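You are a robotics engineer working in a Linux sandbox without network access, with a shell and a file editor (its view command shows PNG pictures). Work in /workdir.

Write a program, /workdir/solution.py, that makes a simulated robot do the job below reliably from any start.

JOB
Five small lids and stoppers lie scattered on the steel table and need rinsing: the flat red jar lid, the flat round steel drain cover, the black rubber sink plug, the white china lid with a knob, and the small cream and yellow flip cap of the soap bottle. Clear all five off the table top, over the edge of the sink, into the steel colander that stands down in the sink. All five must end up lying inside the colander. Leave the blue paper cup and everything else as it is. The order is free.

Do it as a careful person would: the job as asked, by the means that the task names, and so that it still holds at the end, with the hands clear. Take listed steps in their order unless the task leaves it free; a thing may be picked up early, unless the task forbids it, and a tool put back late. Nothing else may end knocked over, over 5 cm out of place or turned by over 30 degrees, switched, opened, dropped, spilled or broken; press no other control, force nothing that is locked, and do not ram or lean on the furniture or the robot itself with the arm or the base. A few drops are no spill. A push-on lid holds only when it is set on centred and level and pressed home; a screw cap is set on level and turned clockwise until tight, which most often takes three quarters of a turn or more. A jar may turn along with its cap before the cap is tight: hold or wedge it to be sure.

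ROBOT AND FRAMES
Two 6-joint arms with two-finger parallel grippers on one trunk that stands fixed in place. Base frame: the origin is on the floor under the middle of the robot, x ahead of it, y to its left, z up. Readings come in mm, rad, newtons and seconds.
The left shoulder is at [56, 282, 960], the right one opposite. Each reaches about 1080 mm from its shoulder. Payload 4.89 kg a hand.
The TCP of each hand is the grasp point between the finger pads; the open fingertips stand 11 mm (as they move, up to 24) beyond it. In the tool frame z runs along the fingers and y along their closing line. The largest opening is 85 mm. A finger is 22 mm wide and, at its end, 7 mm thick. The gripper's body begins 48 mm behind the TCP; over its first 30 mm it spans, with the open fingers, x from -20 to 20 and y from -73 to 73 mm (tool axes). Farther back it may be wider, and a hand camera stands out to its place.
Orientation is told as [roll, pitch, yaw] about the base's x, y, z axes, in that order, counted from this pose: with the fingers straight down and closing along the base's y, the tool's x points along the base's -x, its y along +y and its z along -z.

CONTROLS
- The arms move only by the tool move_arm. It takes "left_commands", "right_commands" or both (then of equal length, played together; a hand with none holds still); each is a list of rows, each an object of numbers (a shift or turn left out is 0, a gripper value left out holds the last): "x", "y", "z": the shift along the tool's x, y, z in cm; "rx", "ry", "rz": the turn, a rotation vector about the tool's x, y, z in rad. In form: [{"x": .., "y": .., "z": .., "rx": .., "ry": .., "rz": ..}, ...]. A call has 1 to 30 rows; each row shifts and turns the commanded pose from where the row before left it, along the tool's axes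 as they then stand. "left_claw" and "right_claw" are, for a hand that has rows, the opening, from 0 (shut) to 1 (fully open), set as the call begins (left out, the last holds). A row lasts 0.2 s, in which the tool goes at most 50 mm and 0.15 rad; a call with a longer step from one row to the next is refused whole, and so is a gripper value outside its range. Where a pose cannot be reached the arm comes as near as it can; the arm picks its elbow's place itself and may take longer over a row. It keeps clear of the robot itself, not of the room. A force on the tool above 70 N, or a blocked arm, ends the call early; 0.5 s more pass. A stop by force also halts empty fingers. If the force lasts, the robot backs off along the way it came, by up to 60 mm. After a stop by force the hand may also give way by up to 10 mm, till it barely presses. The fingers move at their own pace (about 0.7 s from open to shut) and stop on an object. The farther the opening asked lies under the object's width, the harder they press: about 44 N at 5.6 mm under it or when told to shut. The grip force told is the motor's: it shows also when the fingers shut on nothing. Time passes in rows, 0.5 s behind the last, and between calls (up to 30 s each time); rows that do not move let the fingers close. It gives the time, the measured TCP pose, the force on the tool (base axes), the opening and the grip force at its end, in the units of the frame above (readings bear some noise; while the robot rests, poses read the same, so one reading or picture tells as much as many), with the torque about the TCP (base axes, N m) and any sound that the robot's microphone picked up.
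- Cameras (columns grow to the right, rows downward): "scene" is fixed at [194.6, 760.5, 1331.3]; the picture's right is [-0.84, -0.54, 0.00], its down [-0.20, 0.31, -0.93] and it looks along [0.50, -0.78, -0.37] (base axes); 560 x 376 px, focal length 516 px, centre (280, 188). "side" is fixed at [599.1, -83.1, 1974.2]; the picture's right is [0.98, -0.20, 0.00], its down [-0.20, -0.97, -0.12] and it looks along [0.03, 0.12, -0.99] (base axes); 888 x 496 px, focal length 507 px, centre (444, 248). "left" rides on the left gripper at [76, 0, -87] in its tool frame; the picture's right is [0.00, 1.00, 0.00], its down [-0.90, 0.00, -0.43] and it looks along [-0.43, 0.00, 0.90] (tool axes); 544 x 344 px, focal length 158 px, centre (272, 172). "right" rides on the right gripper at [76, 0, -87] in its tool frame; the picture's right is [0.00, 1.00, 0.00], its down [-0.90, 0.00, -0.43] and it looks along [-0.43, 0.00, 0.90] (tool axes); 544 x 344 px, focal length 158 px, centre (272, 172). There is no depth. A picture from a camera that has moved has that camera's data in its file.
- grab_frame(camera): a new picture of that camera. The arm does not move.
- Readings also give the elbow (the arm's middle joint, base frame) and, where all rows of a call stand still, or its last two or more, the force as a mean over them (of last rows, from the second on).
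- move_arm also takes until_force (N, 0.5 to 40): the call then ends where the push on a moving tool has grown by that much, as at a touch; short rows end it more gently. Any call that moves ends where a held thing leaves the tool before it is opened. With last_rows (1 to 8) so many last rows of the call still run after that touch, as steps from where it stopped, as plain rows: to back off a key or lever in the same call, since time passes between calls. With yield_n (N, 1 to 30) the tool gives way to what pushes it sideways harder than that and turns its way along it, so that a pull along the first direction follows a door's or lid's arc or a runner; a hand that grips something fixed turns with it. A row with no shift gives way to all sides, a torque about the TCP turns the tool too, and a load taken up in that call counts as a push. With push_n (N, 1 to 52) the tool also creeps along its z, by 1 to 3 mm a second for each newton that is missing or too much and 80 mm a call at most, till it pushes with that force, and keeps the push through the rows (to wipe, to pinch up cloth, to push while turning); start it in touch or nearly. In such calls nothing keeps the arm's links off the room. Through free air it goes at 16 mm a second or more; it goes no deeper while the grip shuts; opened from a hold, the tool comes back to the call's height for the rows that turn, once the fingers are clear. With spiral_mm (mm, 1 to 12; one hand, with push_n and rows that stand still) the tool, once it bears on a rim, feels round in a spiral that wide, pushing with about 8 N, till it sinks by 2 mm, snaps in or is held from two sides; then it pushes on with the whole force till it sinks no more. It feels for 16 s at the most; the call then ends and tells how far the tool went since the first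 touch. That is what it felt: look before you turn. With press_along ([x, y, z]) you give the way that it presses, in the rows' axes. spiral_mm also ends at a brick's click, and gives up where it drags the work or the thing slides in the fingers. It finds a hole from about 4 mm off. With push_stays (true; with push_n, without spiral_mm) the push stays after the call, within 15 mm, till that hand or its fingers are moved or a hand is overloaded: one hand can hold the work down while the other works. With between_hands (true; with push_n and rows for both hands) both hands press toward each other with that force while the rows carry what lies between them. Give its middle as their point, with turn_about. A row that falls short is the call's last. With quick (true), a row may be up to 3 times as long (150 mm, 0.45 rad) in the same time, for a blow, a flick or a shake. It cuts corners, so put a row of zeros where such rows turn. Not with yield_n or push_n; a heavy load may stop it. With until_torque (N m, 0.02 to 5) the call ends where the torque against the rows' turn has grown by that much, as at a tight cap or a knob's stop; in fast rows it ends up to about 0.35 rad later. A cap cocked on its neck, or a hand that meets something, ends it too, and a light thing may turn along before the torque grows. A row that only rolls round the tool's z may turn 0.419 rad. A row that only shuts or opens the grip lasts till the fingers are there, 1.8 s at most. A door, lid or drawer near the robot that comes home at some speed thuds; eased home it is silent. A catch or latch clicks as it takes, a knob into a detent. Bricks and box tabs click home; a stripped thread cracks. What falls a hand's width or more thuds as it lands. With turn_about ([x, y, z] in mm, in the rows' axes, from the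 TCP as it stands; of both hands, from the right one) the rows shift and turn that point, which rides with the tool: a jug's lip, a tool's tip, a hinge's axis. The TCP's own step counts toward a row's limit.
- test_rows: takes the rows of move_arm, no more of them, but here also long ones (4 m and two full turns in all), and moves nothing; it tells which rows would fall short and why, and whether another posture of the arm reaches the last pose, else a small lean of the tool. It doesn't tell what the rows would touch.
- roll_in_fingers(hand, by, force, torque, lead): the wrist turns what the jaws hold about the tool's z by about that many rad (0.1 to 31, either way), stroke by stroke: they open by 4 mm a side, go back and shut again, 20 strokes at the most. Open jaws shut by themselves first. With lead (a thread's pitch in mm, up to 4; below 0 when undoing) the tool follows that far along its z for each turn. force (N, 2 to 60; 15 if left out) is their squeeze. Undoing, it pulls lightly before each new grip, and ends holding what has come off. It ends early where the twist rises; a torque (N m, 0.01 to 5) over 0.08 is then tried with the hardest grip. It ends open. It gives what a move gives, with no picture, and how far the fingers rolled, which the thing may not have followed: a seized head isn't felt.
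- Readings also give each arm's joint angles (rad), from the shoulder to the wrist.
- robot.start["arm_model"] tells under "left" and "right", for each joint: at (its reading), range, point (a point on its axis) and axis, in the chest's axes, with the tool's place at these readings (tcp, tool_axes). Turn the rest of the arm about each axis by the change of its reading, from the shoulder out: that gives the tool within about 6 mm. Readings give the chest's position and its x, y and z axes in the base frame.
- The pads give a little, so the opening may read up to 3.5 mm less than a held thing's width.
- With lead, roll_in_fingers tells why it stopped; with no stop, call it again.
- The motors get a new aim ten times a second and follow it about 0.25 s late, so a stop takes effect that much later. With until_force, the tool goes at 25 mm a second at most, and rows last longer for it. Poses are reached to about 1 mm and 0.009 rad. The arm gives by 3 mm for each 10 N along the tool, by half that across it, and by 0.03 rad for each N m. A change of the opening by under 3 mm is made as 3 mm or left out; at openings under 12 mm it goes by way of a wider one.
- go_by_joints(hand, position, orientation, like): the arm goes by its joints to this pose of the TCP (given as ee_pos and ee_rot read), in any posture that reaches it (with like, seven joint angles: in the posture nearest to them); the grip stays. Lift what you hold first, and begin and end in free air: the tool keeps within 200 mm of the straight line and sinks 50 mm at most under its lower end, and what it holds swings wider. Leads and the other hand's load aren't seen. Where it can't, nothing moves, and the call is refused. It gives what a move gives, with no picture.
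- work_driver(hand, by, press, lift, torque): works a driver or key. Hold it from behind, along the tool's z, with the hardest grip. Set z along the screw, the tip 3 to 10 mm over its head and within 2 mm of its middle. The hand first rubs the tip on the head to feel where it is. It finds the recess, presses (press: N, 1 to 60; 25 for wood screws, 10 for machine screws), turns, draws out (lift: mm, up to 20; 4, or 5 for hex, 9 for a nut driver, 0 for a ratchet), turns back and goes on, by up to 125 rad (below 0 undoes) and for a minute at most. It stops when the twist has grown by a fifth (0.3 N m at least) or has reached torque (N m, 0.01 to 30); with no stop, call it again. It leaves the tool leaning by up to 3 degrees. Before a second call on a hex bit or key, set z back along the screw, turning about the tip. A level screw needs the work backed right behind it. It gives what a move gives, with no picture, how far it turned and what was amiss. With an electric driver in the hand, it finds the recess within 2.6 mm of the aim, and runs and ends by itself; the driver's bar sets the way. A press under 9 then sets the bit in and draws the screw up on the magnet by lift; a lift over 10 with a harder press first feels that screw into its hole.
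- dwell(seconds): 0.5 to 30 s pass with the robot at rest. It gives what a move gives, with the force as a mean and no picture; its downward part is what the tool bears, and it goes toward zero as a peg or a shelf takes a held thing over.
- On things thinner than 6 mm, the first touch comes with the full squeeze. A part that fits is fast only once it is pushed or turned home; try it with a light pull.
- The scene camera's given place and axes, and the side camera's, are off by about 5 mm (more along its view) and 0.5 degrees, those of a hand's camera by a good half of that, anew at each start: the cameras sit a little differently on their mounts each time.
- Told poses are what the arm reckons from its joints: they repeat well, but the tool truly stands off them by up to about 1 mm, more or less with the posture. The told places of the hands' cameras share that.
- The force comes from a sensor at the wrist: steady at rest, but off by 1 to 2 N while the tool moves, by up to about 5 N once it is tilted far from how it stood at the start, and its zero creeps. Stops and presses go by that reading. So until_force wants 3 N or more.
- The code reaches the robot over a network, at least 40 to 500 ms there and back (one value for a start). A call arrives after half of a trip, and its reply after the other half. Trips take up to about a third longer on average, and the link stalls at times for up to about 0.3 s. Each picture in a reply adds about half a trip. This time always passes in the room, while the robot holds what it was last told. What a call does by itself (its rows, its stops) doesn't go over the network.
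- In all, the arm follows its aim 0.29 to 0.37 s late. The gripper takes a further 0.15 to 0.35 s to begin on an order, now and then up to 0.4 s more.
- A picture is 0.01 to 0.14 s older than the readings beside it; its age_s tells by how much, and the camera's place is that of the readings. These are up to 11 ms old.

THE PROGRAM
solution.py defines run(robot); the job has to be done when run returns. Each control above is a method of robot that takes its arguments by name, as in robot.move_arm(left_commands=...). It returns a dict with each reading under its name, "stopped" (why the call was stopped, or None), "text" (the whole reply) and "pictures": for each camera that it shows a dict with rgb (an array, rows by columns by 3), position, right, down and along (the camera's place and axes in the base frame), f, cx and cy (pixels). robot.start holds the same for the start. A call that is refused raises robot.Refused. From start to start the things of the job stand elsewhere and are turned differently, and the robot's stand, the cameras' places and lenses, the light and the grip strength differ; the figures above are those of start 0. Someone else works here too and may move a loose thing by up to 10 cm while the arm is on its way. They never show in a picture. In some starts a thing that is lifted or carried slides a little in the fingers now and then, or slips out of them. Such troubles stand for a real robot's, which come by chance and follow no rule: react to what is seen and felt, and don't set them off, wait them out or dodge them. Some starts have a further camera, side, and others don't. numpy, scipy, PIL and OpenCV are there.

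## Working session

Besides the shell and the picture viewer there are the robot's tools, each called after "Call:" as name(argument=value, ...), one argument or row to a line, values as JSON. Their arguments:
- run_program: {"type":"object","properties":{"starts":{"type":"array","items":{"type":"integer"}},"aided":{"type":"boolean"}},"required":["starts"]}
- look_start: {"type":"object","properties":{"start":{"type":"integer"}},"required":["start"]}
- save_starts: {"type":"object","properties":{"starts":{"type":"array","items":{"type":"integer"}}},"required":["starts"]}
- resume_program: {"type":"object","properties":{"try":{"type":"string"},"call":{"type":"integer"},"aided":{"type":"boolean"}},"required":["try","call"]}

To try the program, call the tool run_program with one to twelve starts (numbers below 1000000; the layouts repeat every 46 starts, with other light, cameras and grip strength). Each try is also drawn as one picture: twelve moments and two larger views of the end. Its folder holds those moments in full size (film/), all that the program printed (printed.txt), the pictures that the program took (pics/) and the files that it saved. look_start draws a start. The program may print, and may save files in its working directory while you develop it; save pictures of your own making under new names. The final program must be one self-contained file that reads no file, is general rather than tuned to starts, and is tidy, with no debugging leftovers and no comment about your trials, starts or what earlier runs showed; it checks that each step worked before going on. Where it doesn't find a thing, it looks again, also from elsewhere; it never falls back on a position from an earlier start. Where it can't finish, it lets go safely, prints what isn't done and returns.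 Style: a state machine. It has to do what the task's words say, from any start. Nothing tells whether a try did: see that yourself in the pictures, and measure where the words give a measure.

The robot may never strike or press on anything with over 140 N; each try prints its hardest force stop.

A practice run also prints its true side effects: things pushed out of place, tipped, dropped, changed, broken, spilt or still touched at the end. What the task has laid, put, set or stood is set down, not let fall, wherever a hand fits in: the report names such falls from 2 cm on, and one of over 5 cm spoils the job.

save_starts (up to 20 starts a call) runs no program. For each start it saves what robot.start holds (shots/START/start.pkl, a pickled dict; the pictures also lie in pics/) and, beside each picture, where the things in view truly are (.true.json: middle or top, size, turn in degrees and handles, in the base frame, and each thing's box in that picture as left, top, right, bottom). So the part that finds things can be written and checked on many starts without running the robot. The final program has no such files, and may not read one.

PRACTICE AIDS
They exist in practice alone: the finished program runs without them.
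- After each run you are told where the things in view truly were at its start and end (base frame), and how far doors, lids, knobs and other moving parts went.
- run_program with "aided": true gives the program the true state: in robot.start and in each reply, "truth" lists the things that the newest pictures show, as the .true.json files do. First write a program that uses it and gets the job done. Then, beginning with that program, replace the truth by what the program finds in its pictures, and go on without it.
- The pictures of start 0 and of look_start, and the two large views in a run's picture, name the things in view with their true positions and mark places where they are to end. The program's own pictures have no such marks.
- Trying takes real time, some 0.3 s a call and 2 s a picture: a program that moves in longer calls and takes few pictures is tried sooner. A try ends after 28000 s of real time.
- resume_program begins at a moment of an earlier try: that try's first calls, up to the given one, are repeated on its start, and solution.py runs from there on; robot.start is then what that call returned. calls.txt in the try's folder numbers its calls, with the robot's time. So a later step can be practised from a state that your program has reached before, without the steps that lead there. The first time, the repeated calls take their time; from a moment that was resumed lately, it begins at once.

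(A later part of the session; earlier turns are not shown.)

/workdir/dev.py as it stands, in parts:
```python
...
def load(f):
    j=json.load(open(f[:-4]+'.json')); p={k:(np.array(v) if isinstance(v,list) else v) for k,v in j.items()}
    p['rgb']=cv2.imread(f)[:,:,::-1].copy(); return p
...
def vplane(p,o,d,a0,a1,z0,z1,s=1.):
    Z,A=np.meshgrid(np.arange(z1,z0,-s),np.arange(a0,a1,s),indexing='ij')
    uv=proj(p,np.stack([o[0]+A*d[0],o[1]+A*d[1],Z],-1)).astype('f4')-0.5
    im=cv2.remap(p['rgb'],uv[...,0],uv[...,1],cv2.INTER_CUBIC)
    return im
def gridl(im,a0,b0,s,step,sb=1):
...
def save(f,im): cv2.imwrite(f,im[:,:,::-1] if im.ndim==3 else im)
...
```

Call:
run_program(
  starts=[19,20,21,22,23,24,25,26,27,28,29,46],
  aided=true,
)

```text
start 19: the program ran to its end; ended at 34 s after 22 calls; force stops 0; side effects: none; picture: runs/006_start19/film.png
truly, at the start (base frame, mm): sink plug middle [713.0, 109.0, 918.0], turned -143.0 degrees; colander middle [768.0, -295.0, 775.0], turned 53.0 degrees; sugar bowl lid middle [674.0, 451.0, 922.0], turned -95.0 degrees; soap bottle cap middle [855.0, 50.0, 918.0], turned -90.0 degrees; red jar lid middle [595.0, 80.0, 907.0], turned -90.0 degrees; steel drain cover middle [789.0, -23.0, 907.0], turned -142.0 degrees; paper cup middle [795.0, 380.0, 947.0], turned -90.0 degrees; dish soap bottle middle [646.0, -537.0, 1029.0], turned -80.0 degrees
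truly, at the end (base frame, mm): sink plug middle [713.0, 109.0, 918.0], turned -143.0 degrees; colander middle [768.0, -295.0, 775.0], turned 53.0 degrees; sugar bowl lid middle [674.0, 451.0, 922.0], turned -95.0 degrees; soap bottle cap middle [855.0, 50.0, 918.0], turned -90.0 degrees; red jar lid middle [595.0, 80.0, 907.0], turned -90.0 degrees; steel drain cover middle [789.0, -23.0, 907.0], turned -142.0 degrees; paper cup middle [795.0, 380.0, 947.0], turned -90.0 degrees; soap bottle flip lid middle [855.0, 14.0, 927.0], turned to 152.0 degrees (shut 0.0, open 165.0); dish soap bottle middle [646.0, -537.0, 1029.0], turned -80.0 degrees; tap spout middle [982.0, -314.0, 1200.0], turned to 0.0 degrees (shut 0.0, open 140.0)
truly, parts that move: tap spout turns from 0 (shut) to 140 (open) degrees: 0 at the start, 0 to 0 on the way, 0 at the end; soap bottle flip lid turns from 0 (shut) to 165 (open) degrees: 152 at the start, 152 to 152 on the way, 152 at the end; tap lever turns from 0 (shut) to 42 (open) degrees: 0 at the start, 0 to 0 on the way, 0 at the end; tap temperature knob turns from 0 (shut) to 90 (open) degrees: -0 at the start, -0 to -0 on the way, -0 at the end

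start 20: the program ran to its end; ended at 24 s after 22 calls; force stops 0; side effects: none; picture: runs/006_start20/film.png
truly, at the start (base frame, mm): sink plug middle [977.0, 183.0, 918.0], turned -91.0 degrees; colander middle [855.0, -340.0, 775.0], turned 60.0 degrees; sugar bowl lid middle [757.0, 152.0, 922.0], turned 16.0 degrees; soap bottle cap middle [1010.0, 0.0, 918.0], turned -90.0 degrees; red jar lid middle [750.0, 30.0, 907.0], turned -90.0 degrees; steel drain cover middle [886.0, 197.0, 907.0], turned -145.0 degrees
truly, at the end (base frame, mm): sink plug middle [977.0, 183.0, 918.0], turned -91.0 degrees; colander middle [855.0, -340.0, 775.0], turned 60.0 degrees; sugar bowl lid middle [757.0, 152.0, 922.0], turned 16.0 degrees; soap bottle cap middle [1010.0, 0.0, 918.0], turned -90.0 degrees; red jar lid middle [750.0, 30.0, 907.0], turned -90.0 degrees; steel drain cover middle [886.0, 197.0, 907.0], turned -145.0 degrees; paper cup middle [950.0, 330.0, 947.0], turned -90.0 degrees
truly, parts that move: tap spout turns from 0 (shut) to 140 (open) degrees: 0 at the start, 0 to 0 on the way, 0 at the end; tap lever turns from 0 (shut) to 42 (open) degrees: 0 at the start, 0 to 0 on the way, 0 at the end; tap temperature knob turns from 0 (shut) to 90 (open) degrees: -0 at the start, -0 to -0 on the way, -0 at the end; soap bottle flip lid turns from 0 (shut) to 165 (open) degrees: 152 at the start, 152 to 152 on the way, 152 at the end

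start 21: the program ran to its end; ended at 27 s after 22 calls; force stops 0; side effects: none; picture: runs/006_start21/film.png
truly, at the start (base frame, mm): sink plug middle [1019.0, 264.0, 918.0], turned 130.0 degrees; colander middle [851.0, -199.0, 775.0], turned 119.0 degrees; sugar bowl lid middle [618.0, 411.0, 922.0], turned 161.0 degrees; soap bottle cap middle [921.0, 100.0, 918.0], turned -90.0 degrees; red jar lid middle [661.0, 130.0, 907.0], turned -90.0 degrees; steel drain cover middle [780.0, 326.0, 907.0], turned 57.0 degrees
truly, at the end (base frame, mm): sink plug middle [1019.0, 264.0, 918.0], turned 130.0 degrees; colander middle [851.0, -199.0, 775.0], turned 119.0 degrees; sugar bowl lid middle [618.0, 411.0, 922.0], turned 161.0 degrees; soap bottle cap middle [921.0, 100.0, 918.0], turned -90.0 degrees; red jar lid middle [661.0, 130.0, 907.0], turned -90.0 degrees; steel drain cover middle [780.0, 326.0, 907.0], turned 57.0 degrees; paper cup middle [861.0, 430.0, 947.0], turned -90.0 degrees; soap bottle flip lid middle [921.0, 64.0, 927.0], turned to 152.0 degrees (shut 0.0, open 165.0); dish soap bottle middle [765.0, -502.0, 1029.0], turned 172.0 degrees
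truly, parts that move: tap spout turns from 0 (shut) to 140 (open) degrees: 0 at the start, 0 to 0 on the way, 0 at the end; tap lever turns from 0 (shut) to 42 (open) degrees: 0 at the start, 0 to 0 on the way, 0 at the end; tap temperature knob turns from 0 (shut) to 90 (open) degrees: -0 at the start, -0 to -0 on the way, -0 at the end; soap bottle flip lid turns from 0 (shut) to 165 (open) degrees: 152 at the start, 152 to 152 on the way, 152 at the end

start 22: the program ran to its end; ended at 26 s after 22 calls; force stops 0; side effects: none; picture: runs/006_start22/film.png
truly, at the start (base frame, mm): sink plug middle [633.0, 224.0, 918.0], turned -50.0 degrees; colander middle [755.0, -253.0, 775.0], turned -7.0 degrees; sugar bowl lid middle [524.0, 379.0, 922.0], turned -72.0 degrees; soap bottle cap middle [772.0, 50.0, 918.0], turned -90.0 degrees; red jar lid middle [512.0, 80.0, 907.0], turned -90.0 degrees; steel drain cover middle [781.0, -34.0, 907.0], turned 1.0 degrees; paper cup middle [712.0, 380.0, 947.0], turned -90.0 degrees; soap bottle flip lid middle [772.0, 14.0, 927.0], turned to 152.0 degrees (shut 0.0, open 165.0); tap spout middle [932.0, -314.0, 1200.0], turned to 0.0 degrees (shut 0.0, open 140.0); dish soap bottle middle [714.0, -547.0, 1029.0], turned -54.0 degrees
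truly, at the end (base frame, mm): sink plug middle [633.0, 224.0, 918.0], turned -50.0 degrees; colander middle [755.0, -253.0, 775.0], turned -7.0 degrees; sugar bowl lid middle [524.0, 379.0, 922.0], turned -72.0 degrees; soap bottle cap middle [772.0, 50.0, 918.0], turned -90.0 degrees; red jar lid middle [512.0, 80.0, 907.0], turned -90.0 degrees; steel drain cover middle [781.0, -34.0, 907.0], turned 1.0 degrees; paper cup middle [712.0, 380.0, 947.0], turned -90.0 degrees; soap bottle flip lid middle [772.0, 14.0, 927.0], turned to 152.0 degrees (shut 0.0, open 165.0); tap spout middle [932.0, -314.0, 1200.0], turned to 0.0 degrees (shut 0.0, open 140.0); dish soap bottle middle [714.0, -547.0, 1029.0], turned -54.0 degrees; dish brush middle [990.0, 580.0, 924.0], turned -90.0 degrees
truly, parts that move: soap bottle flip lid turns from 0 (shut) to 165 (open) degrees: 152 at the start, 152 to 152 on the way, 152 at the end; tap spout turns from 0 (shut) to 140 (open) degrees: 0 at the start, 0 to 0 on the way, 0 at the end; tap lever turns from 0 (shut) to 42 (open) degrees: 0 at the start, 0 to 0 on the way, 0 at the end; tap temperature knob turns from 0 (shut) to 90 (open) degrees: -0 at the start, -0 to -0 on the way, -0 at the end

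start 23: the program ran to its end; ended at 22 s after 22 calls; force stops 0; side effects: none; picture: runs/006_start23/film.png
truly, at the start (base frame, mm): sink plug middle [853.0, 121.0, 918.0], turned 43.0 degrees; colander middle [793.0, -285.0, 775.0], turned -161.0 degrees; sugar bowl lid middle [679.0, 227.0, 922.0], turned -98.0 degrees; soap bottle cap middle [797.0, 0.0, 918.0], turned -90.0 degrees; red jar lid middle [537.0, 30.0, 907.0], turned -90.0 degrees; steel drain cover middle [559.0, -37.0, 907.0], turned -6.0 degrees; paper cup middle [737.0, 330.0, 947.0], turned -90.0 degrees; soap bottle flip lid middle [797.0, -36.0, 927.0], turned to 152.0 degrees (shut 0.0, open 165.0); dish soap bottle middle [727.0, -588.0, 1029.0], turned -98.0 degrees
truly, at the end (base frame, mm): sink plug middle [853.0, 121.0, 918.0], turned 43.0 degrees; colander middle [793.0, -285.0, 775.0], turned -161.0 degrees; sugar bowl lid middle [679.0, 227.0, 922.0], turned -98.0 degrees; soap bottle cap middle [797.0, 0.0, 918.0], turned -90.0 degrees; red jar lid middle [537.0, 30.0, 907.0], turned -90.0 degrees; steel drain cover middle [559.0, -37.0, 907.0], turned -6.0 degrees; paper cup middle [737.0, 330.0, 947.0], turned -90.0 degrees; soap bottle flip lid middle [797.0, -36.0, 927.0], turned to 152.0 degrees (shut 0.0, open 165.0)
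truly, parts that move: soap bottle flip lid turns from 0 (shut) to 165 (open) degrees: 152 at the start, 152 to 152 on the way, 152 at the end; tap spout turns from 0 (shut) to 140 (open) degrees: 0 at the start, 0 to 0 on the way, 0 at the end; tap lever turns from 0 (shut) to 42 (open) degrees: 0 at the start, 0 to 0 on the way, 0 at the end; tap temperature knob turns from 0 (shut) to 90 (open) degrees: -0 at the start, -0 to -0 on the way, -0 at the end

start 24: the program ran to its end; ended at 24 s after 22 calls; force stops 0; side effects: none; picture: runs/006_start24/film.png
truly, at the start (base frame, mm): sink plug middle [566.0, -22.0, 918.0], turned 102.0 degrees; colander middle [782.0, -329.0, 775.0], turned 102.0 degrees; sugar bowl lid middle [518.0, 284.0, 922.0], turned -166.0 degrees; soap bottle cap middle [774.0, 50.0, 918.0], turned -90.0 degrees; red jar lid middle [514.0, 80.0, 907.0], turned -90.0 degrees; steel drain cover middle [730.0, -40.0, 907.0], turned -39.0 degrees; paper cup middle [714.0, 380.0, 947.0], turned -90.0 degrees; dish soap bottle middle [726.0, -546.0, 1029.0], turned -53.0 degrees; tap spout middle [932.0, -314.0, 1200.0], turned to 0.0 degrees (shut 0.0, open 140.0); soap bottle flip lid middle [774.0, 14.0, 927.0], turned to 152.0 degrees (shut 0.0, open 165.0); tap lever middle [947.0, -305.0, 1003.0], turned to 0.0 degrees (shut 0.0, open 42.0); tap temperature knob middle [958.0, -353.0, 1003.0], turned to -0.0 degrees (shut 0.0, open 90.0)
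truly, at the end (base frame, mm): sink plug middle [566.0, -22.0, 918.0], turned 102.0 degrees; colander middle [782.0, -329.0, 775.0], turned 102.0 degrees; sugar bowl lid middle [518.0, 284.0, 922.0], turned -166.0 degrees; soap bottle cap middle [774.0, 50.0, 918.0], turned -90.0 degrees; red jar lid middle [514.0, 80.0, 907.0], turned -90.0 degrees; steel drain cover middle [730.0, -40.0, 907.0], turned -39.0 degrees; paper cup middle [714.0, 380.0, 947.0], turned -90.0 degrees; soap bottle flip lid middle [774.0, 14.0, 927.0], turned to 152.0 degrees (shut 0.0, open 165.0); tap spout middle [932.0, -314.0, 1200.0], turned to 0.0 degrees (shut 0.0, open 140.0); dish soap bottle middle [726.0, -546.0, 1029.0], turned -53.0 degrees; dish brush middle [990.0, 580.0, 924.0], turned -90.0 degrees
truly, parts that move: tap spout turns from 0 (shut) to 140 (open) degrees: 0 at the start, 0 to 0 on the way, 0 at the end; soap bottle flip lid turns from 0 (shut) to 165 (open) degrees: 152 at the start, 152 to 152 on the way, 152 at the end; tap lever turns from 0 (shut) to 42 (open) degrees: 0 at the start, 0 to 0 on the way, 0 at the end; tap temperature knob turns from 0 (shut) to 90 (open) degrees: -0 at the start, -0 to -0 on the way, -0 at the end

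start 25: the program ran to its end; ended at 31 s after 22 calls; force stops 0; side effects: none; picture: runs/006_start25/film.png
truly, at the start (base frame, mm): sink plug middle [759.0, 212.0, 918.0], turned -158.0 degrees; colander middle [820.0, -266.0, 775.0], turned 47.0 degrees; sugar bowl lid middle [609.0, 418.0, 922.0], turned 96.0 degrees; soap bottle cap middle [845.0, 50.0, 918.0], turned -90.0 degrees; red jar lid middle [585.0, 80.0, 907.0], turned -90.0 degrees; steel drain cover middle [921.0, 90.0, 907.0], turned 86.0 degrees; dish soap bottle middle [548.0, -415.0, 1029.0], turned 170.0 degrees; paper cup middle [785.0, 380.0, 947.0], turned -90.0 degrees
truly, at the end (base frame, mm): sink plug middle [759.0, 212.0, 918.0], turned -158.0 degrees; colander middle [820.0, -266.0, 775.0], turned 47.0 degrees; sugar bowl lid middle [609.0, 418.0, 922.0], turned 96.0 degrees; soap bottle cap middle [845.0, 50.0, 918.0], turned -90.0 degrees; red jar lid middle [585.0, 80.0, 907.0], turned -90.0 degrees; steel drain cover middle [921.0, 90.0, 907.0], turned 86.0 degrees; paper cup middle [785.0, 380.0, 947.0], turned -90.0 degrees; dish soap bottle middle [548.0, -415.0, 1029.0], turned 170.0 degrees; soap bottle flip lid middle [845.0, 14.0, 927.0], turned to 152.0 degrees (shut 0.0, open 165.0); tap spout middle [982.0, -314.0, 1200.0], turned to 0.0 degrees (shut 0.0, open 140.0)
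truly, parts that move: tap spout turns from 0 (shut) to 140 (open) degrees: 0 at the start, 0 to 0 on the way, 0 at the end; soap bottle flip lid turns from 0 (shut) to 165 (open) degrees: 152 at the start, 152 to 152 on the way, 152 at the end; tap lever turns from 0 (shut) to 42 (open) degrees: 0 at the start, 0 to 0 on the way, 0 at the end; tap temperature knob turns from 0 (shut) to 90 (open) degrees: -0 at the start, -0 to -0 on the way, -0 at the end

start 26: the program ran to its end; ended at 29 s after 22 calls; force stops 0; side effects: none; picture: runs/006_start26/film.png
truly, at the start (base frame, mm): sink plug middle [942.0, 320.0, 918.0], turned 60.0 degrees; colander middle [801.0, -280.0, 775.0], turned -102.0 degrees; sugar bowl lid middle [668.0, 381.0, 922.0], turned 74.0 degrees; soap bottle cap middle [856.0, 100.0, 918.0], turned -90.0 degrees; red jar lid middle [596.0, 130.0, 907.0], turned -90.0 degrees; steel drain cover middle [885.0, 23.0, 907.0], turned 97.0 degrees; paper cup middle [796.0, 430.0, 947.0], turned -90.0 degrees
truly, at the end (base frame, mm): sink plug middle [942.0, 320.0, 918.0], turned 60.0 degrees; colander middle [801.0, -280.0, 775.0], turned -102.0 degrees; sugar bowl lid middle [668.0, 381.0, 922.0], turned 74.0 degrees; soap bottle cap middle [856.0, 100.0, 918.0], turned -90.0 degrees; red jar lid middle [596.0, 130.0, 907.0], turned -90.0 degrees; steel drain cover middle [885.0, 23.0, 907.0], turned 97.0 degrees; paper cup middle [796.0, 430.0, 947.0], turned -90.0 degrees; soap bottle flip lid middle [856.0, 64.0, 927.0], turned to 152.0 degrees (shut 0.0, open 165.0); dish soap bottle middle [684.0, -506.0, 1029.0], turned 97.0 degrees; tap spout middle [982.0, -264.0, 1200.0], turned to 0.0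 degrees (shut 0.0, open 140.0)
truly, parts that move: tap spout turns from 0 (shut) to 140 (open) degrees: 0 at the start, 0 to 0 on the way, 0 at the end; soap bottle flip lid turns from 0 (shut) to 165 (open) degrees: 152 at the start, 152 to 152 on the way, 152 at the end; tap lever turns from 0 (shut) to 42 (open) degrees: 0 at the start, 0 to 0 on the way, 0 at the end; tap temperature knob turns from 0 (shut) to 90 (open) degrees: -0 at the start, -0 to -0 on the way, -0 at the end

start 27: the program ran to its end; ended at 23 s after 22 calls; force stops 0; side effects: none; picture: runs/006_start27/film.png
truly, at the start (base frame, mm): sink plug middle [582.0, 250.0, 918.0], turned 28.0 degrees; colander middle [751.0, -239.0, 775.0], turned -123.0 degrees; sugar bowl lid middle [594.0, 446.0, 922.0], turned -112.0 degrees; soap bottle cap middle [756.0, 100.0, 918.0], turned -90.0 degrees; red jar lid middle [496.0, 130.0, 907.0], turned -90.0 degrees; steel drain cover middle [841.0, 4.0, 907.0], turned 58.0 degrees; paper cup middle [696.0, 430.0, 947.0], turned -90.0 degrees; soap bottle flip lid middle [756.0, 64.0, 927.0], turned to 152.0 degrees (shut 0.0, open 165.0)
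truly, at the end (base frame, mm): sink plug middle [582.0, 250.0, 918.0], turned 28.0 degrees; colander middle [751.0, -239.0, 775.0], turned -123.0 degrees; sugar bowl lid middle [594.0, 446.0, 922.0], turned -112.0 degrees; soap bottle cap middle [756.0, 100.0, 918.0], turned -90.0 degrees; red jar lid middle [496.0, 130.0, 907.0], turned -90.0 degrees; steel drain cover middle [841.0, 4.0, 907.0], turned 58.0 degrees; paper cup middle [696.0, 430.0, 947.0], turned -90.0 degrees; soap bottle flip lid middle [756.0, 64.0, 927.0], turned to 152.0 degrees (shut 0.0, open 165.0); tap spout middle [932.0, -264.0, 1200.0], turned to 0.0 degrees (shut 0.0, open 140.0); dish soap bottle middle [688.0, -500.0, 1029.0], turned 113.0 degrees; tap lever middle [947.0, -255.0, 1003.0], turned to 0.0 degrees (shut 0.0, open 42.0)
truly, parts that move: soap bottle flip lid turns from 0 (shut) to 165 (open) degrees: 152 at the start, 152 to 152 on the way, 152 at the end; tap spout turns from 0 (shut) to 140 (open) degrees: 0 at the start, 0 to 0 on the way, 0 at the end; tap lever turns from 0 (shut) to 42 (open) degrees: 0 at the start, 0 to 0 on the way, 0 at the end; tap temperature knob turns from 0 (shut) to 90 (open) degrees: -0 at the start, -0 to -0 on the way, -0 at the end

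start 28: the program ran to its end; ended at 24 s after 22 calls; force stops 0; side effects: none; picture: runs/006_start28/film.png
truly, at the start (base frame, mm): sink plug middle [791.0, 260.0, 918.0], turned 102.0 degrees; colander middle [816.0, -298.0, 775.0], turned 68.0 degrees; sugar bowl lid middle [606.0, 392.0, 922.0], turned -47.0 degrees; soap bottle cap middle [901.0, 50.0, 918.0], turned -90.0 degrees; red jar lid middle [641.0, 80.0, 907.0], turned -90.0 degrees; steel drain cover middle [626.0, -46.0, 907.0], turned -43.0 degrees; paper cup middle [841.0, 380.0, 947.0], turned -90.0 degrees
truly, at the end (base frame, mm): sink plug middle [791.0, 260.0, 918.0], turned 102.0 degrees; colander middle [816.0, -298.0, 775.0], turned 68.0 degrees; sugar bowl lid middle [606.0, 392.0, 922.0], turned -47.0 degrees; soap bottle cap middle [901.0, 50.0, 918.0], turned -90.0 degrees; red jar lid middle [641.0, 80.0, 907.0], turned -90.0 degrees; steel drain cover middle [626.0, -46.0, 907.0], turned -43.0 degrees; paper cup middle [841.0, 380.0, 947.0], turned -90.0 degrees; soap bottle flip lid middle [901.0, 14.0, 927.0], turned to 152.0 degrees (shut 0.0, open 165.0)
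truly, parts that move: soap bottle flip lid turns from 0 (shut) to 165 (open) degrees: 152 at the start, 152 to 152 on the way, 152 at the end; tap spout turns from 0 (shut) to 140 (open) degrees: 0 at the start, 0 to 0 on the way, 0 at the end; tap lever turns from 0 (shut) to 42 (open) degrees: 0 at the start, 0 to 0 on the way, 0 at the end; tap temperature knob turns from 0 (shut) to 90 (open) degrees: -0 at the start, -0 to -0 on the way, -0 at the end

start 29: the program ran to its end; ended at 22 s after 22 calls; force stops 0; side effects: none; picture: runs/006_start29/film.png
truly, at the start (base frame, mm): sink plug middle [941.0, 141.0, 918.0], turned -150.0 degrees; colander middle [908.0, -316.0, 775.0], turned 99.0 degrees; sugar bowl lid middle [698.0, 412.0, 922.0], turned -97.0 degrees; soap bottle cap middle [858.0, 50.0, 918.0], turned -90.0 degrees; red jar lid middle [598.0, 80.0, 907.0], turned -90.0 degrees; steel drain cover middle [727.0, -8.0, 907.0], turned 24.0 degrees; dish soap bottle middle [591.0, -414.0, 1029.0], turned 81.0 degrees; paper cup middle [798.0, 380.0, 947.0], turned -90.0 degrees; soap bottle flip lid middle [858.0, 14.0, 927.0], turned to 152.0 degrees (shut 0.0, open 165.0); tap spout middle [1032.0, -314.0, 1200.0], turned to 0.0 degrees (shut 0.0, open 140.0)
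truly, at the end (base frame, mm): sink plug middle [941.0, 141.0, 918.0], turned -150.0 degrees; colander middle [908.0, -316.0, 775.0], turned 99.0 degrees; sugar bowl lid middle [698.0, 412.0, 922.0], turned -97.0 degrees; soap bottle cap middle [858.0, 50.0, 918.0], turned -90.0 degrees; red jar lid middle [598.0, 80.0, 907.0], turned -90.0 degrees; steel drain cover middle [727.0, -8.0, 907.0], turned 24.0 degrees; paper cup middle [798.0, 380.0, 947.0], turned -90.0 degrees; dish soap bottle middle [591.0, -414.0, 1029.0], turned 81.0 degrees; soap bottle flip lid middle [858.0, 14.0, 927.0], turned to 152.0 degrees (shut 0.0, open 165.0)
truly, parts that move: soap bottle flip lid turns from 0 (shut) to 165 (open) degrees: 152 at the start, 152 to 152 on the way, 152 at the end; tap spout turns from 0 (shut) to 140 (open) degrees: 0 at the start, 0 to 0 on the way, 0 at the end; tap lever turns from 0 (shut) to 42 (open) degrees: 0 at the start, 0 to 0 on the way, 0 at the end; tap temperature knob turns from 0 (shut) to 90 (open) degrees: -0 at the start, -0 to -0 on the way, -0 at the end

start 46: the program ran to its end; ended at 23 s after 22 calls; force stops 0; side effects: none; picture: runs/006_start46/film.png
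truly, at the start (base frame, mm): sink plug middle [722.0, 183.0, 918.0], turned 8.0 degrees; colander middle [774.0, -260.0, 775.0], turned 71.0 degrees; sugar bowl lid middle [616.0, 323.0, 922.0], turned 62.0 degrees; soap bottle cap middle [878.0, 50.0, 918.0], turned -90.0 degrees; red jar lid middle [618.0, 80.0, 907.0], turned -90.0 degrees; steel drain cover middle [868.0, 179.0, 907.0], turned -22.0 degrees; paper cup middle [818.0, 380.0, 947.0], turned -90.0 degrees
truly, at the end (base frame, mm): sink plug middle [722.0, 183.0, 918.0], turned 8.0 degrees; colander middle [774.0, -260.0, 775.0], turned 71.0 degrees; sugar bowl lid middle [616.0, 323.0, 922.0], turned 62.0 degrees; soap bottle cap middle [878.0, 50.0, 918.0], turned -90.0 degrees; red jar lid middle [618.0, 80.0, 907.0], turned -90.0 degrees; steel drain cover middle [868.0, 179.0, 907.0], turned -22.0 degrees; paper cup middle [818.0, 380.0, 947.0], turned -90.0 degrees; soap bottle flip lid middle [878.0, 14.0, 927.0], turned to 152.0 degrees (shut 0.0, open 165.0); tap spout middle [932.0, -314.0, 1200.0], turned to 0.0 degrees (shut 0.0, open 140.0); dish soap bottle middle [690.0, -553.0, 1029.0], turned 49.0 degrees; dish brush middle [990.0, 580.0, 924.0], turned -90.0 degrees
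truly, parts that move: tap spout turns from 0 (shut) to 140 (open) degrees: 0 at the start, 0 to 0 on the way, 0 at the end; soap bottle flip lid turns from 0 (shut) to 165 (open) degrees: 152 at the start, 152 to 152 on the way, 152 at the end; tap lever turns from 0 (shut) to 42 (open) degrees: 0 at the start, 0 to 0 on the way, 0 at the end; tap temperature knob turns from 0 (shut) to 90 (open) degrees: -0 at the start, -0 to -0 on the way, -0 at the end
```

```bash
cd /workdir
cat >> dev.py <<'E'
def surveys():
    out={}
    for d in sorted(glob.glob('runs/00[456]_start*')):
        i=int(d.split('start')[1]); log=pickle.load(open(d+'/log.pkl','rb')); th={}; pics={}
        for tag,r in log:
            for t in r.get('truth',[]): th[t['name']]=t
            if tag=='start':
                for c,p in r['pictures'].items(): pics['0'+c]=p
            elif tag!='move': pics[tag]=list(r['pictures'].values())[0]
        sx=th['dish brush']['centre'][0]-250 if 'dish brush' in th else th['tap spout']['pivot'][0]-274
        out[i]=dict(truth=th,pics=pics,sink=np.array([sx,th['red jar lid']['centre'][1]-368]),start=log[0][1],moves=[r for t,r in log if t=='move'])
    return dict(sorted(out.items()))
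E
python3 - <<'E'
from dev import *
S=surveys()
for i,s in S.items():
    t=s['truth']; k=s['sink']; b=t.get('dish soap bottle')
    print(i,k,'col',np.array(t['colander']['centre'][:2])-k,'bottle',(np.array(b['centre'][:2])-k,b['yaw']) if b else None, 'side' in s['start']['pictures'])
ims=[]
for i in (2,13,25,29,6,17):
    t=S[i]['truth']['dish soap bottle']; p=S[i]['pics']['0scene']; d=np.array(t['centre'][:2])-p['position'][:2]; d=np.array([d[1],-d[0]])/np.linalg.norm(d)
    print(i,(np.degrees(np.arctan2(d[1],d[0]))-t['yaw'])%180)
    ims.append(gridl(vplane(p,t['centre'],d,-75,75,890,1170,0.5),-75,1170,0.5,25,-1))
save('tmp/a.png',np.hstack(ims))
E
```

```text
1 [ 790. -238.] col [47. 44.] bottle None True
2 [ 790. -238.] col [15. 53.] bottle (array([-116., -257.]), 60.0) True
3 [ 790. -288.] col [76. 22.] bottle (array([ -18., -268.]), 143.0) True
4 [ 790. -238.] col [26. 23.] bottle (array([-181., -278.]), -163.0) True
5 [ 840. -238.] col [ -8. -37.] bottle (array([-144., -246.]), 88.0) True
6 [ 740. -338.] col [  0. -40.] bottle (array([-146., -254.]), -86.0) True
7 [ 740. -338.] col [ 41. -38.] bottle (array([-178., -239.]), -83.0) True
8 [ 740. -338.] col [ 18. -31.] bottle (array([-116., -265.]), 36.0) True
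9 [ 790. -238.] col [-21. -31.] bottle (array([-148., -254.]), -55.0) True
10 [ 790. -288.] col [56. 40.] bottle (array([-246., -250.]), -58.0) True
11 [ 840. -338.] col [15. 36.] bottle (array([ -66., -269.]), -26.0) True
12 [ 790. -288.] col [-14.  -4.] bottle (array([-151., -239.]), 22.0) True
13 [ 840. -288.] col [ 40. -29.] bottle (array([-241.,  -47.]), 123.0) True
14 [ 790. -338.] col [-27.  26.] bottle (array([-208., -226.]), 123.0) True
15 [ 740. -288.] col [51. 23.] bottle (array([ -10., -256.]), 85.0) True
16 [ 790. -338.] col [35. 22.] bottle (array([ -27., -260.]), 115.0) True
17 [ 790. -288.] col [19. 10.] bottle (array([-104., -234.]), -33.0) True
18 [ 740. -288.] col [ 38. -27.] bottle (array([-230., -194.]), -143.0) True
19 [ 790. -288.] col [-22.  -7.] bottle (array([-144., -249.]), -80.0) True
20 [ 840. -338.] col [15. -2.] bottle (array([ -63., -258.]), -121.0) True
21 [ 840. -238.] col [11. 39.] bottle (array([ -75., -264.]), 172.0) True
22 [ 740. -288.] col [15. 35.] bottle (array([ -26., -259.]), -54.0) True
23 [ 790. -338.] col [ 3. 53.] bottle (array([ -63., -250.]), -98.0) True
24 [ 740. -288.] col [ 42. -41.] bottle (array([ -14., -258.]), -53.0) True
25 [ 790. -288.] col [30. 22.] bottle (array([-242., -127.]), 170.0) True
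26 [ 790. -238.] col [ 11. -42.] bottle (array([-106., -268.]), 97.0) True
27 [ 740. -238.] col [11. -1.] bottle (array([ -52., -262.]), 113.0) True
28 [ 840. -288.] col [-24. -10.] bottle (array([  44., -264.]), 103.0) True
29 [ 840. -288.] col [ 68. -28.] bottle (array([-249., -126.]), 81.0) True
46 [ 740. -288.] col [34. 28.] bottle (array([ -50., -265.]), 49.0) True
2 65.89060007180703
13 74.66531520123931
25 54.33033225737529
29 114.87336277413132
6 74.2862542403918
17 71.48658688154345
```

View /workdir/tmp/a.png

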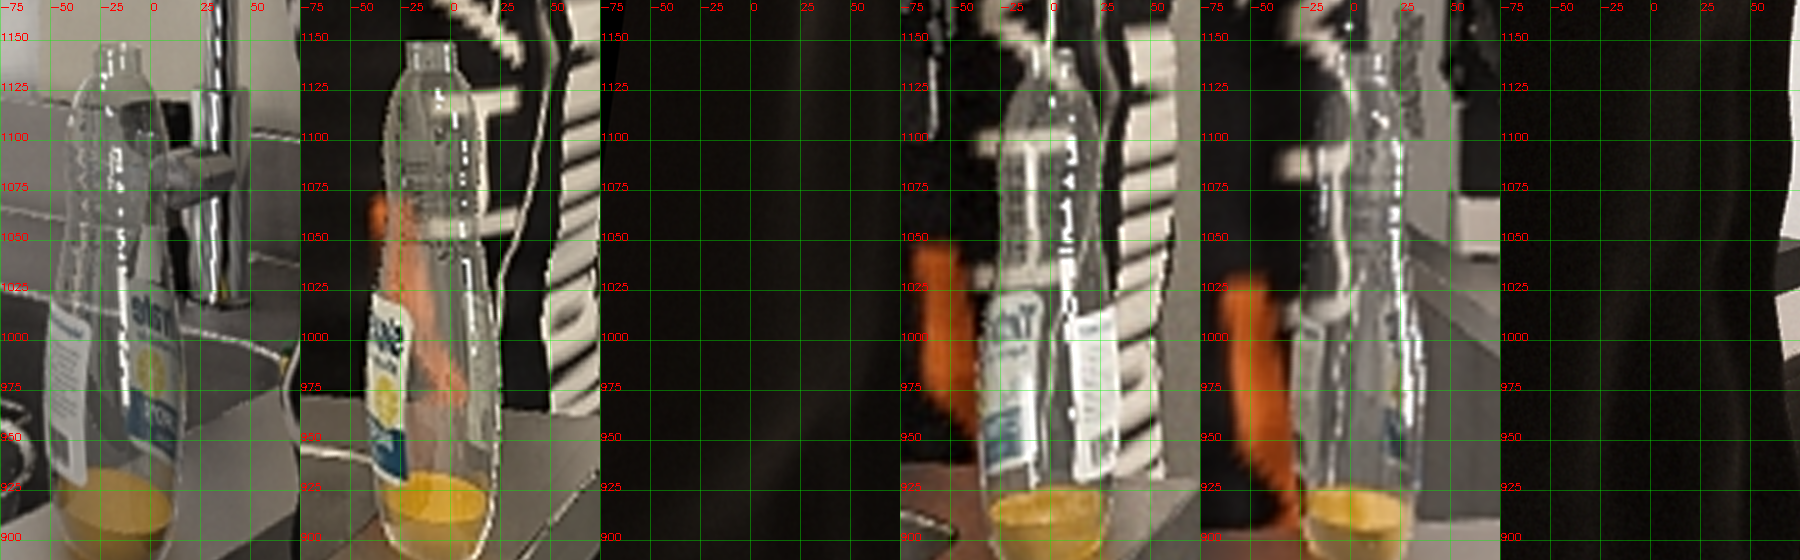

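```bash
cd /workdir; cat > exp_base.py <<'E'
import time, pickle
import numpy as np
from scipy.spatial.transform import Rotation as Rot
R0=np.diag([-1.,1,-1])
def pose(r,h): return np.array(r[h+'_ee_pos'],float), Rot.from_euler('xyz',r[h+'_ee_rot']).as_matrix()@R0
def ori(yaw=0,lx=0,ly=0): return (Rot.from_rotvec([ly,-lx,0])*Rot.from_rotvec([0,0,yaw])).as_matrix()@R0
class B:
    def __init__(s,robot): s.robot=robot; s.r=robot.start; s.log=[('start',robot.start)]; s.cmd={h:pose(s.r,h) for h in ('left','right')}
    def go(s,h,p=None,R=None,w=None,step=45,say=None,**kw):
        p0,Ra=s.cmd[h]; R=Ra if R is None else R; p=p0 if p is None else np.array(p,float)
        rv=Rot.from_matrix(Ra.T@R).as_rotvec()
        n=int(max(1,np.ceil(np.linalg.norm(p-p0)/step),np.ceil(np.linalg.norm(rv)/0.14)))
        rows=[]
        for i in range(n):
            Ri=Ra@Rot.from_rotvec(rv*i/n).as_matrix(); d=Ri.T@(p-p0)/n/10
            rows.append(dict(zip(['x','y','z','rx','ry','rz'],map(float,[*d,*(rv/n)]))))
        a={h+'_commands':rows}
        if w is not None: a[h+'_claw']=w/85
        s.r=r=s.robot.move_arm(**a,**kw); s.cmd[h]=(p,R)
        if s.r['stopped']: s.cmd[h]=(pose(s.r,h)[0],R)
        if say is not None or (r['stopped'] and 'as much as' not in r['stopped']): print(say,r[h+'_ee_pos'],'F',r[h+'_ft_force'],'w',r[h+'_width'],r[h+'_gripper_force'],(r['stopped'] or '')[:150 if 'as much as' not in (r['stopped'] or '') else 7],r['clock'])
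        s.log.append(('move',s.r))
    def up(s,h,d,**kw): s.go(h,s.cmd[h][0]+[0,0,d],**kw)
    def pic(s,c,tag):
        r=s.robot.grab_frame(camera=c); s.log.append((tag,r)); return r
    def save(s): pickle.dump(s.log,open('log.pkl','wb'))
    def where(s,n):
        for t in s.r['truth']:
            if t['name']==n: return t['centre'],t.get('tilt')
E
cat exp_base.py > solution.py; cat >> solution.py <<'E'
def run(robot):
    b=B(robot); T={t['name']:np.array(t['centre']) for t in robot.start['truth']}
    b.go('right',[560,-200,1080],ori()); b.pic('scene','g0')
    b.go('right',None,ori(1.57),w=55); b.pic('scene','g1')
    b.go('right',None,ori(1.57),w=25); b.pic('scene','g2')
    b.go('right',None,ori(0),w=0)
    c=T['colander']
    b.go('right',[c[0]-20,c[1],960]); b.go('right',[c[0]-20,c[1],800]); b.go('right',[c[0],c[1],800])
    for r in (0,30,45,55,65,75):
        b.go('right',[c[0]+r,c[1],800]); b.go('right',[c[0]+r,c[1],735],step=4,until_force=3,say=('col',r)); b.go('right',[c[0]+r,c[1],800])
    b.go('right',[c[0]-20,c[1],800]); b.go('right',[c[0]-20,c[1],980],w=85); b.pic('right','col'); b.go('right',[560,-200,1180])
    for n,w,lean in (('red jar lid',66,0),('sugar bowl lid',38,0),('sink plug',46,0),('soap bottle cap',48,0.3),('steel drain cover',62,0.4)):
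        p=T[n]; R=ori(0,lean)
        if 'cap' in n: R=ori(1.57,lean)
        b.go('left',[p[0]-40*lean,p[1],1000],R,w=85); b.pic('left',n+'1')
        b.go('left',[p[0]-20*lean,p[1],965],R); b.pic('left',n+'2')
        x=p[0]-18*np.sin(lean)
        b.go('left',[x,p[1],965],R,w=w)
        b.go('left',[x,p[1],900],R,step=4,until_force=4,say=n+' touch')
        b.up('left',3)
        b.go('left',w=0,say='shut')
        b.up('left',30,step=10,say='lift'); print(b.where(n)); b.pic('left',n+'3'); b.pic('scene',n+'4')
        b.up('left',-40,step=3,until_force=4,say='set'); b.go('left',w=w,say='open'); b.up('left',70); print(b.where(n))
    b.save()
E
```

```text
(no output)
```

Call:
run_program(
  starts=[1],
  aided=true,
)

```text
start 1: the program ran to its end; ended at 137 s after 102 calls; force stops 0; side effects: none; picture: runs/007_start1/film.png
truly, at the start (base frame, mm): sink plug middle [804.0, 190.0, 918.0], turned -105.0 degrees; colander middle [837.0, -194.0, 775.0], turned -27.0 degrees; sugar bowl lid middle [569.0, 246.0, 922.0], turned -1.0 degrees; soap bottle cap middle [963.0, 100.0, 918.0], turned -90.0 degrees; red jar lid middle [703.0, 130.0, 907.0], turned -90.0 degrees; steel drain cover middle [1005.0, 185.0, 907.0], turned 81.0 degrees
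truly, at the end (base frame, mm): sink plug middle [795.0, 121.0, 918.0], turned -106.0 degrees; colander middle [837.0, -194.0, 775.0], turned -27.0 degrees; sugar bowl lid middle [569.0, 247.0, 922.0], turned -2.0 degrees; soap bottle cap middle [964.0, 100.0, 919.0], turned -90.0 degrees; red jar lid middle [703.0, 129.0, 907.0], turned -90.0 degrees; steel drain cover middle [1005.0, 185.0, 907.0], turned 81.0 degrees; soap bottle flip lid middle [964.0, 64.0, 927.0], turned to 152.0 degrees (shut 0.0, open 165.0); paper cup middle [903.0, 430.0, 947.0], turned -90.0 degrees; dish brush middle [1040.0, 630.0, 924.0], turned -90.0 degrees; tap spout middle [982.0, -264.0, 1200.0], turned to 0.0 degrees (shut 0.0, open 140.0); sink overflow tube middle [1077.0, -243.0, 971.0], turned -76.0 degrees; tap lever middle [997.0, -255.0, 1003.0], turned to 0.0 degrees (shut 0.0, open 42.0)
truly, parts that move: tap spout turns from 0 (shut) to 140 (open) degrees: 0 at the start, 0 to 0 on the way, 0 at the end; tap lever turns from 0 (shut) to 42 (open) degrees: 0 at the start, 0 to 0 on the way, 0 at the end; soap bottle flip lid turns from 0 (shut) to 165 (open) degrees: 152 at the start, 152 to 152 on the way, 152 at the end
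('col', 0) [836.9, -193.1, 757.9] F [0.0, 0.3, 1.4] w 0.0 19.7 stopped 18.2
('col', 30) [867.1, -193.8, 757.9] F [-0.3, 0.0, 1.5] w 0.0 16.3 stopped 23.3
('col', 45) [882.3, -194.0, 757.8] F [0.1, -0.1, 1.5] w 0.0 19.2 stopped 28.5
('col', 55) [891.9, -194.1, 767.8] F [-0.9, -0.2, 1.0] w 0.0 19.8 stopped 33.0
('col', 65) [901.9, -193.9, 779.3] F [-0.3, -0.2, 1.2] w 0.0 20.1 stopped 37.1
('col', 75) [912.2, -193.8, 790.4] F [-0.6, 0.1, 0.8] w 0.0 19.7 stopped 40.5
red jar lid touch [703.1, 129.0, 921.0] F [0.3, -0.3, 2.0] w 66.4 0.3 stopped 55.0
shut [703.2, 129.1, 924.4] F [0.1, 0.0, 0.7] w 53.2 25.4  58.1
lift [702.7, 129.1, 954.1] F [0.7, 0.0, 0.5] w 53.2 25.7  59.4
([703.0, 129.0, 937.0], 0)
set [703.0, 128.9, 924.5] F [-0.4, 0.3, 1.2] w 53.2 25.7 stopped 62.8
open [703.0, 128.9, 924.5] F [-0.2, 0.1, 1.0] w 66.0 0.0  64.1
([703.0, 129.0, 907.0], 0)
sugar bowl lid touch [569.2, 246.1, 941.7] F [1.2, 0.3, 1.6] w 38.0 0.1 stopped 71.8
shut [569.2, 247.0, 946.6] F [-0.2, -0.4, 5.4] w 19.6 25.9  74.2
lift [568.8, 246.9, 974.6] F [0.0, -0.1, -0.6] w 19.6 26.0  75.6
([569.0, 247.0, 950.0], 0)
set [569.3, 247.0, 946.6] F [0.7, 0.2, 1.2] w 19.6 25.5 stopped 78.8
open [569.3, 247.0, 946.6] F [0.7, 0.1, 0.9] w 38.4 0.0  80.1
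([569.0, 247.0, 922.0], 0)
sink plug touch [804.2, 189.8, 936.1] F [0.2, 0.8, 1.2] w 46.4 0.0 stopped 88.7
shut [803.9, 189.7, 939.3] F [0.7, 0.6, 0.2] w 0.0 15.7  91.1
lift [803.5, 189.7, 969.4] F [1.0, 0.6, -0.1] w 0.0 15.8  92.5
([795.0, 131.0, 918.0], 0)
set [803.6, 189.6, 928.6] F [1.1, 0.2, 0.9] w 0.0 16.0  96.2
open [803.6, 189.6, 928.8] F [1.4, 0.4, 1.4] w 46.0 0.2  98.0
([795.0, 121.0, 918.0], 0)
soap bottle cap touch [957.3, 99.7, 932.6] F [0.8, -0.8, 1.2] w 48.0 0.1 stopped 107.8
shut [957.4, 99.7, 935.6] F [0.6, -0.8, -0.1] w 31.6 25.7  110.3
lift [957.4, 99.7, 965.3] F [0.6, -0.3, -0.4] w 31.6 25.7  111.6
([964.0, 100.0, 948.0], 0)
set [957.3, 99.8, 935.6] F [0.9, -0.4, 1.2] w 31.6 25.8 stopped 115.1
open [957.3, 99.8, 935.6] F [0.9, -0.6, 0.0] w 48.0 0.1  116.5
([964.0, 100.0, 919.0], 0)
steel drain cover touch [998.4, 184.9, 925.2] F [0.9, -0.9, 1.4] w 62.0 0.3 stopped 126.5
shut [998.5, 185.0, 928.2] F [1.4, -0.9, -0.1] w 48.0 26.1  129.5
lift [998.3, 184.9, 957.7] F [0.6, -1.5, -1.2] w 48.0 25.8  130.9
([1005.0, 185.0, 937.0], 0)
set [998.2, 185.2, 928.1] F [0.3, -0.7, 1.0] w 48.0 25.5 stopped 134.4
open [998.2, 185.2, 928.1] F [0.0, -0.9, 0.2] w 62.0 0.0  135.7
([1005.0, 185.0, 907.0], 0)
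```

```bash
cd /workdir
python3 - <<'E'
from dev import *
log=pickle.load(open('runs/007_start1/log.pkl','rb')); last=None; P={}
for tag,r in log:
    for t in r['truth']:
        if t['name']=='sink plug' and t['centre']!=last: last=t['centre']; print(tag,r.get('clock'),r.get('left_ee_pos'),last)
    if tag not in('move','start'): P[tag]=list(r['pictures'].values())[0]
ims=[]
for n in ('red jar lid','sugar bowl lid','sink plug','soap bottle cap','steel drain cover'):
    ims.append(np.vstack([cv2.resize(P[n+k]['rgb'][90:270,182:362],None,fx=2,fy=2,interpolation=cv2.INTER_CUBIC) for k in '13']))
a=np.hstack(ims)
g=np.hstack([gridl(vplane(P[k],(560,-200),(1,0),-150,150,1040,1400,0.5),-150,1400,0.5,20,-1) for k in('g0','g1','g2')])
save('tmp/a.png',np.vstack([a,g]))
E
```

```text
start 0.0 [482.1, 286.5, 1217.2] [804.0, 190.0, 918.0]
move 84.5 [803.6, 189.5, 965.1] [795.0, 131.0, 918.0]
move 98.0 [803.6, 189.6, 928.8] [795.0, 121.0, 918.0]
```

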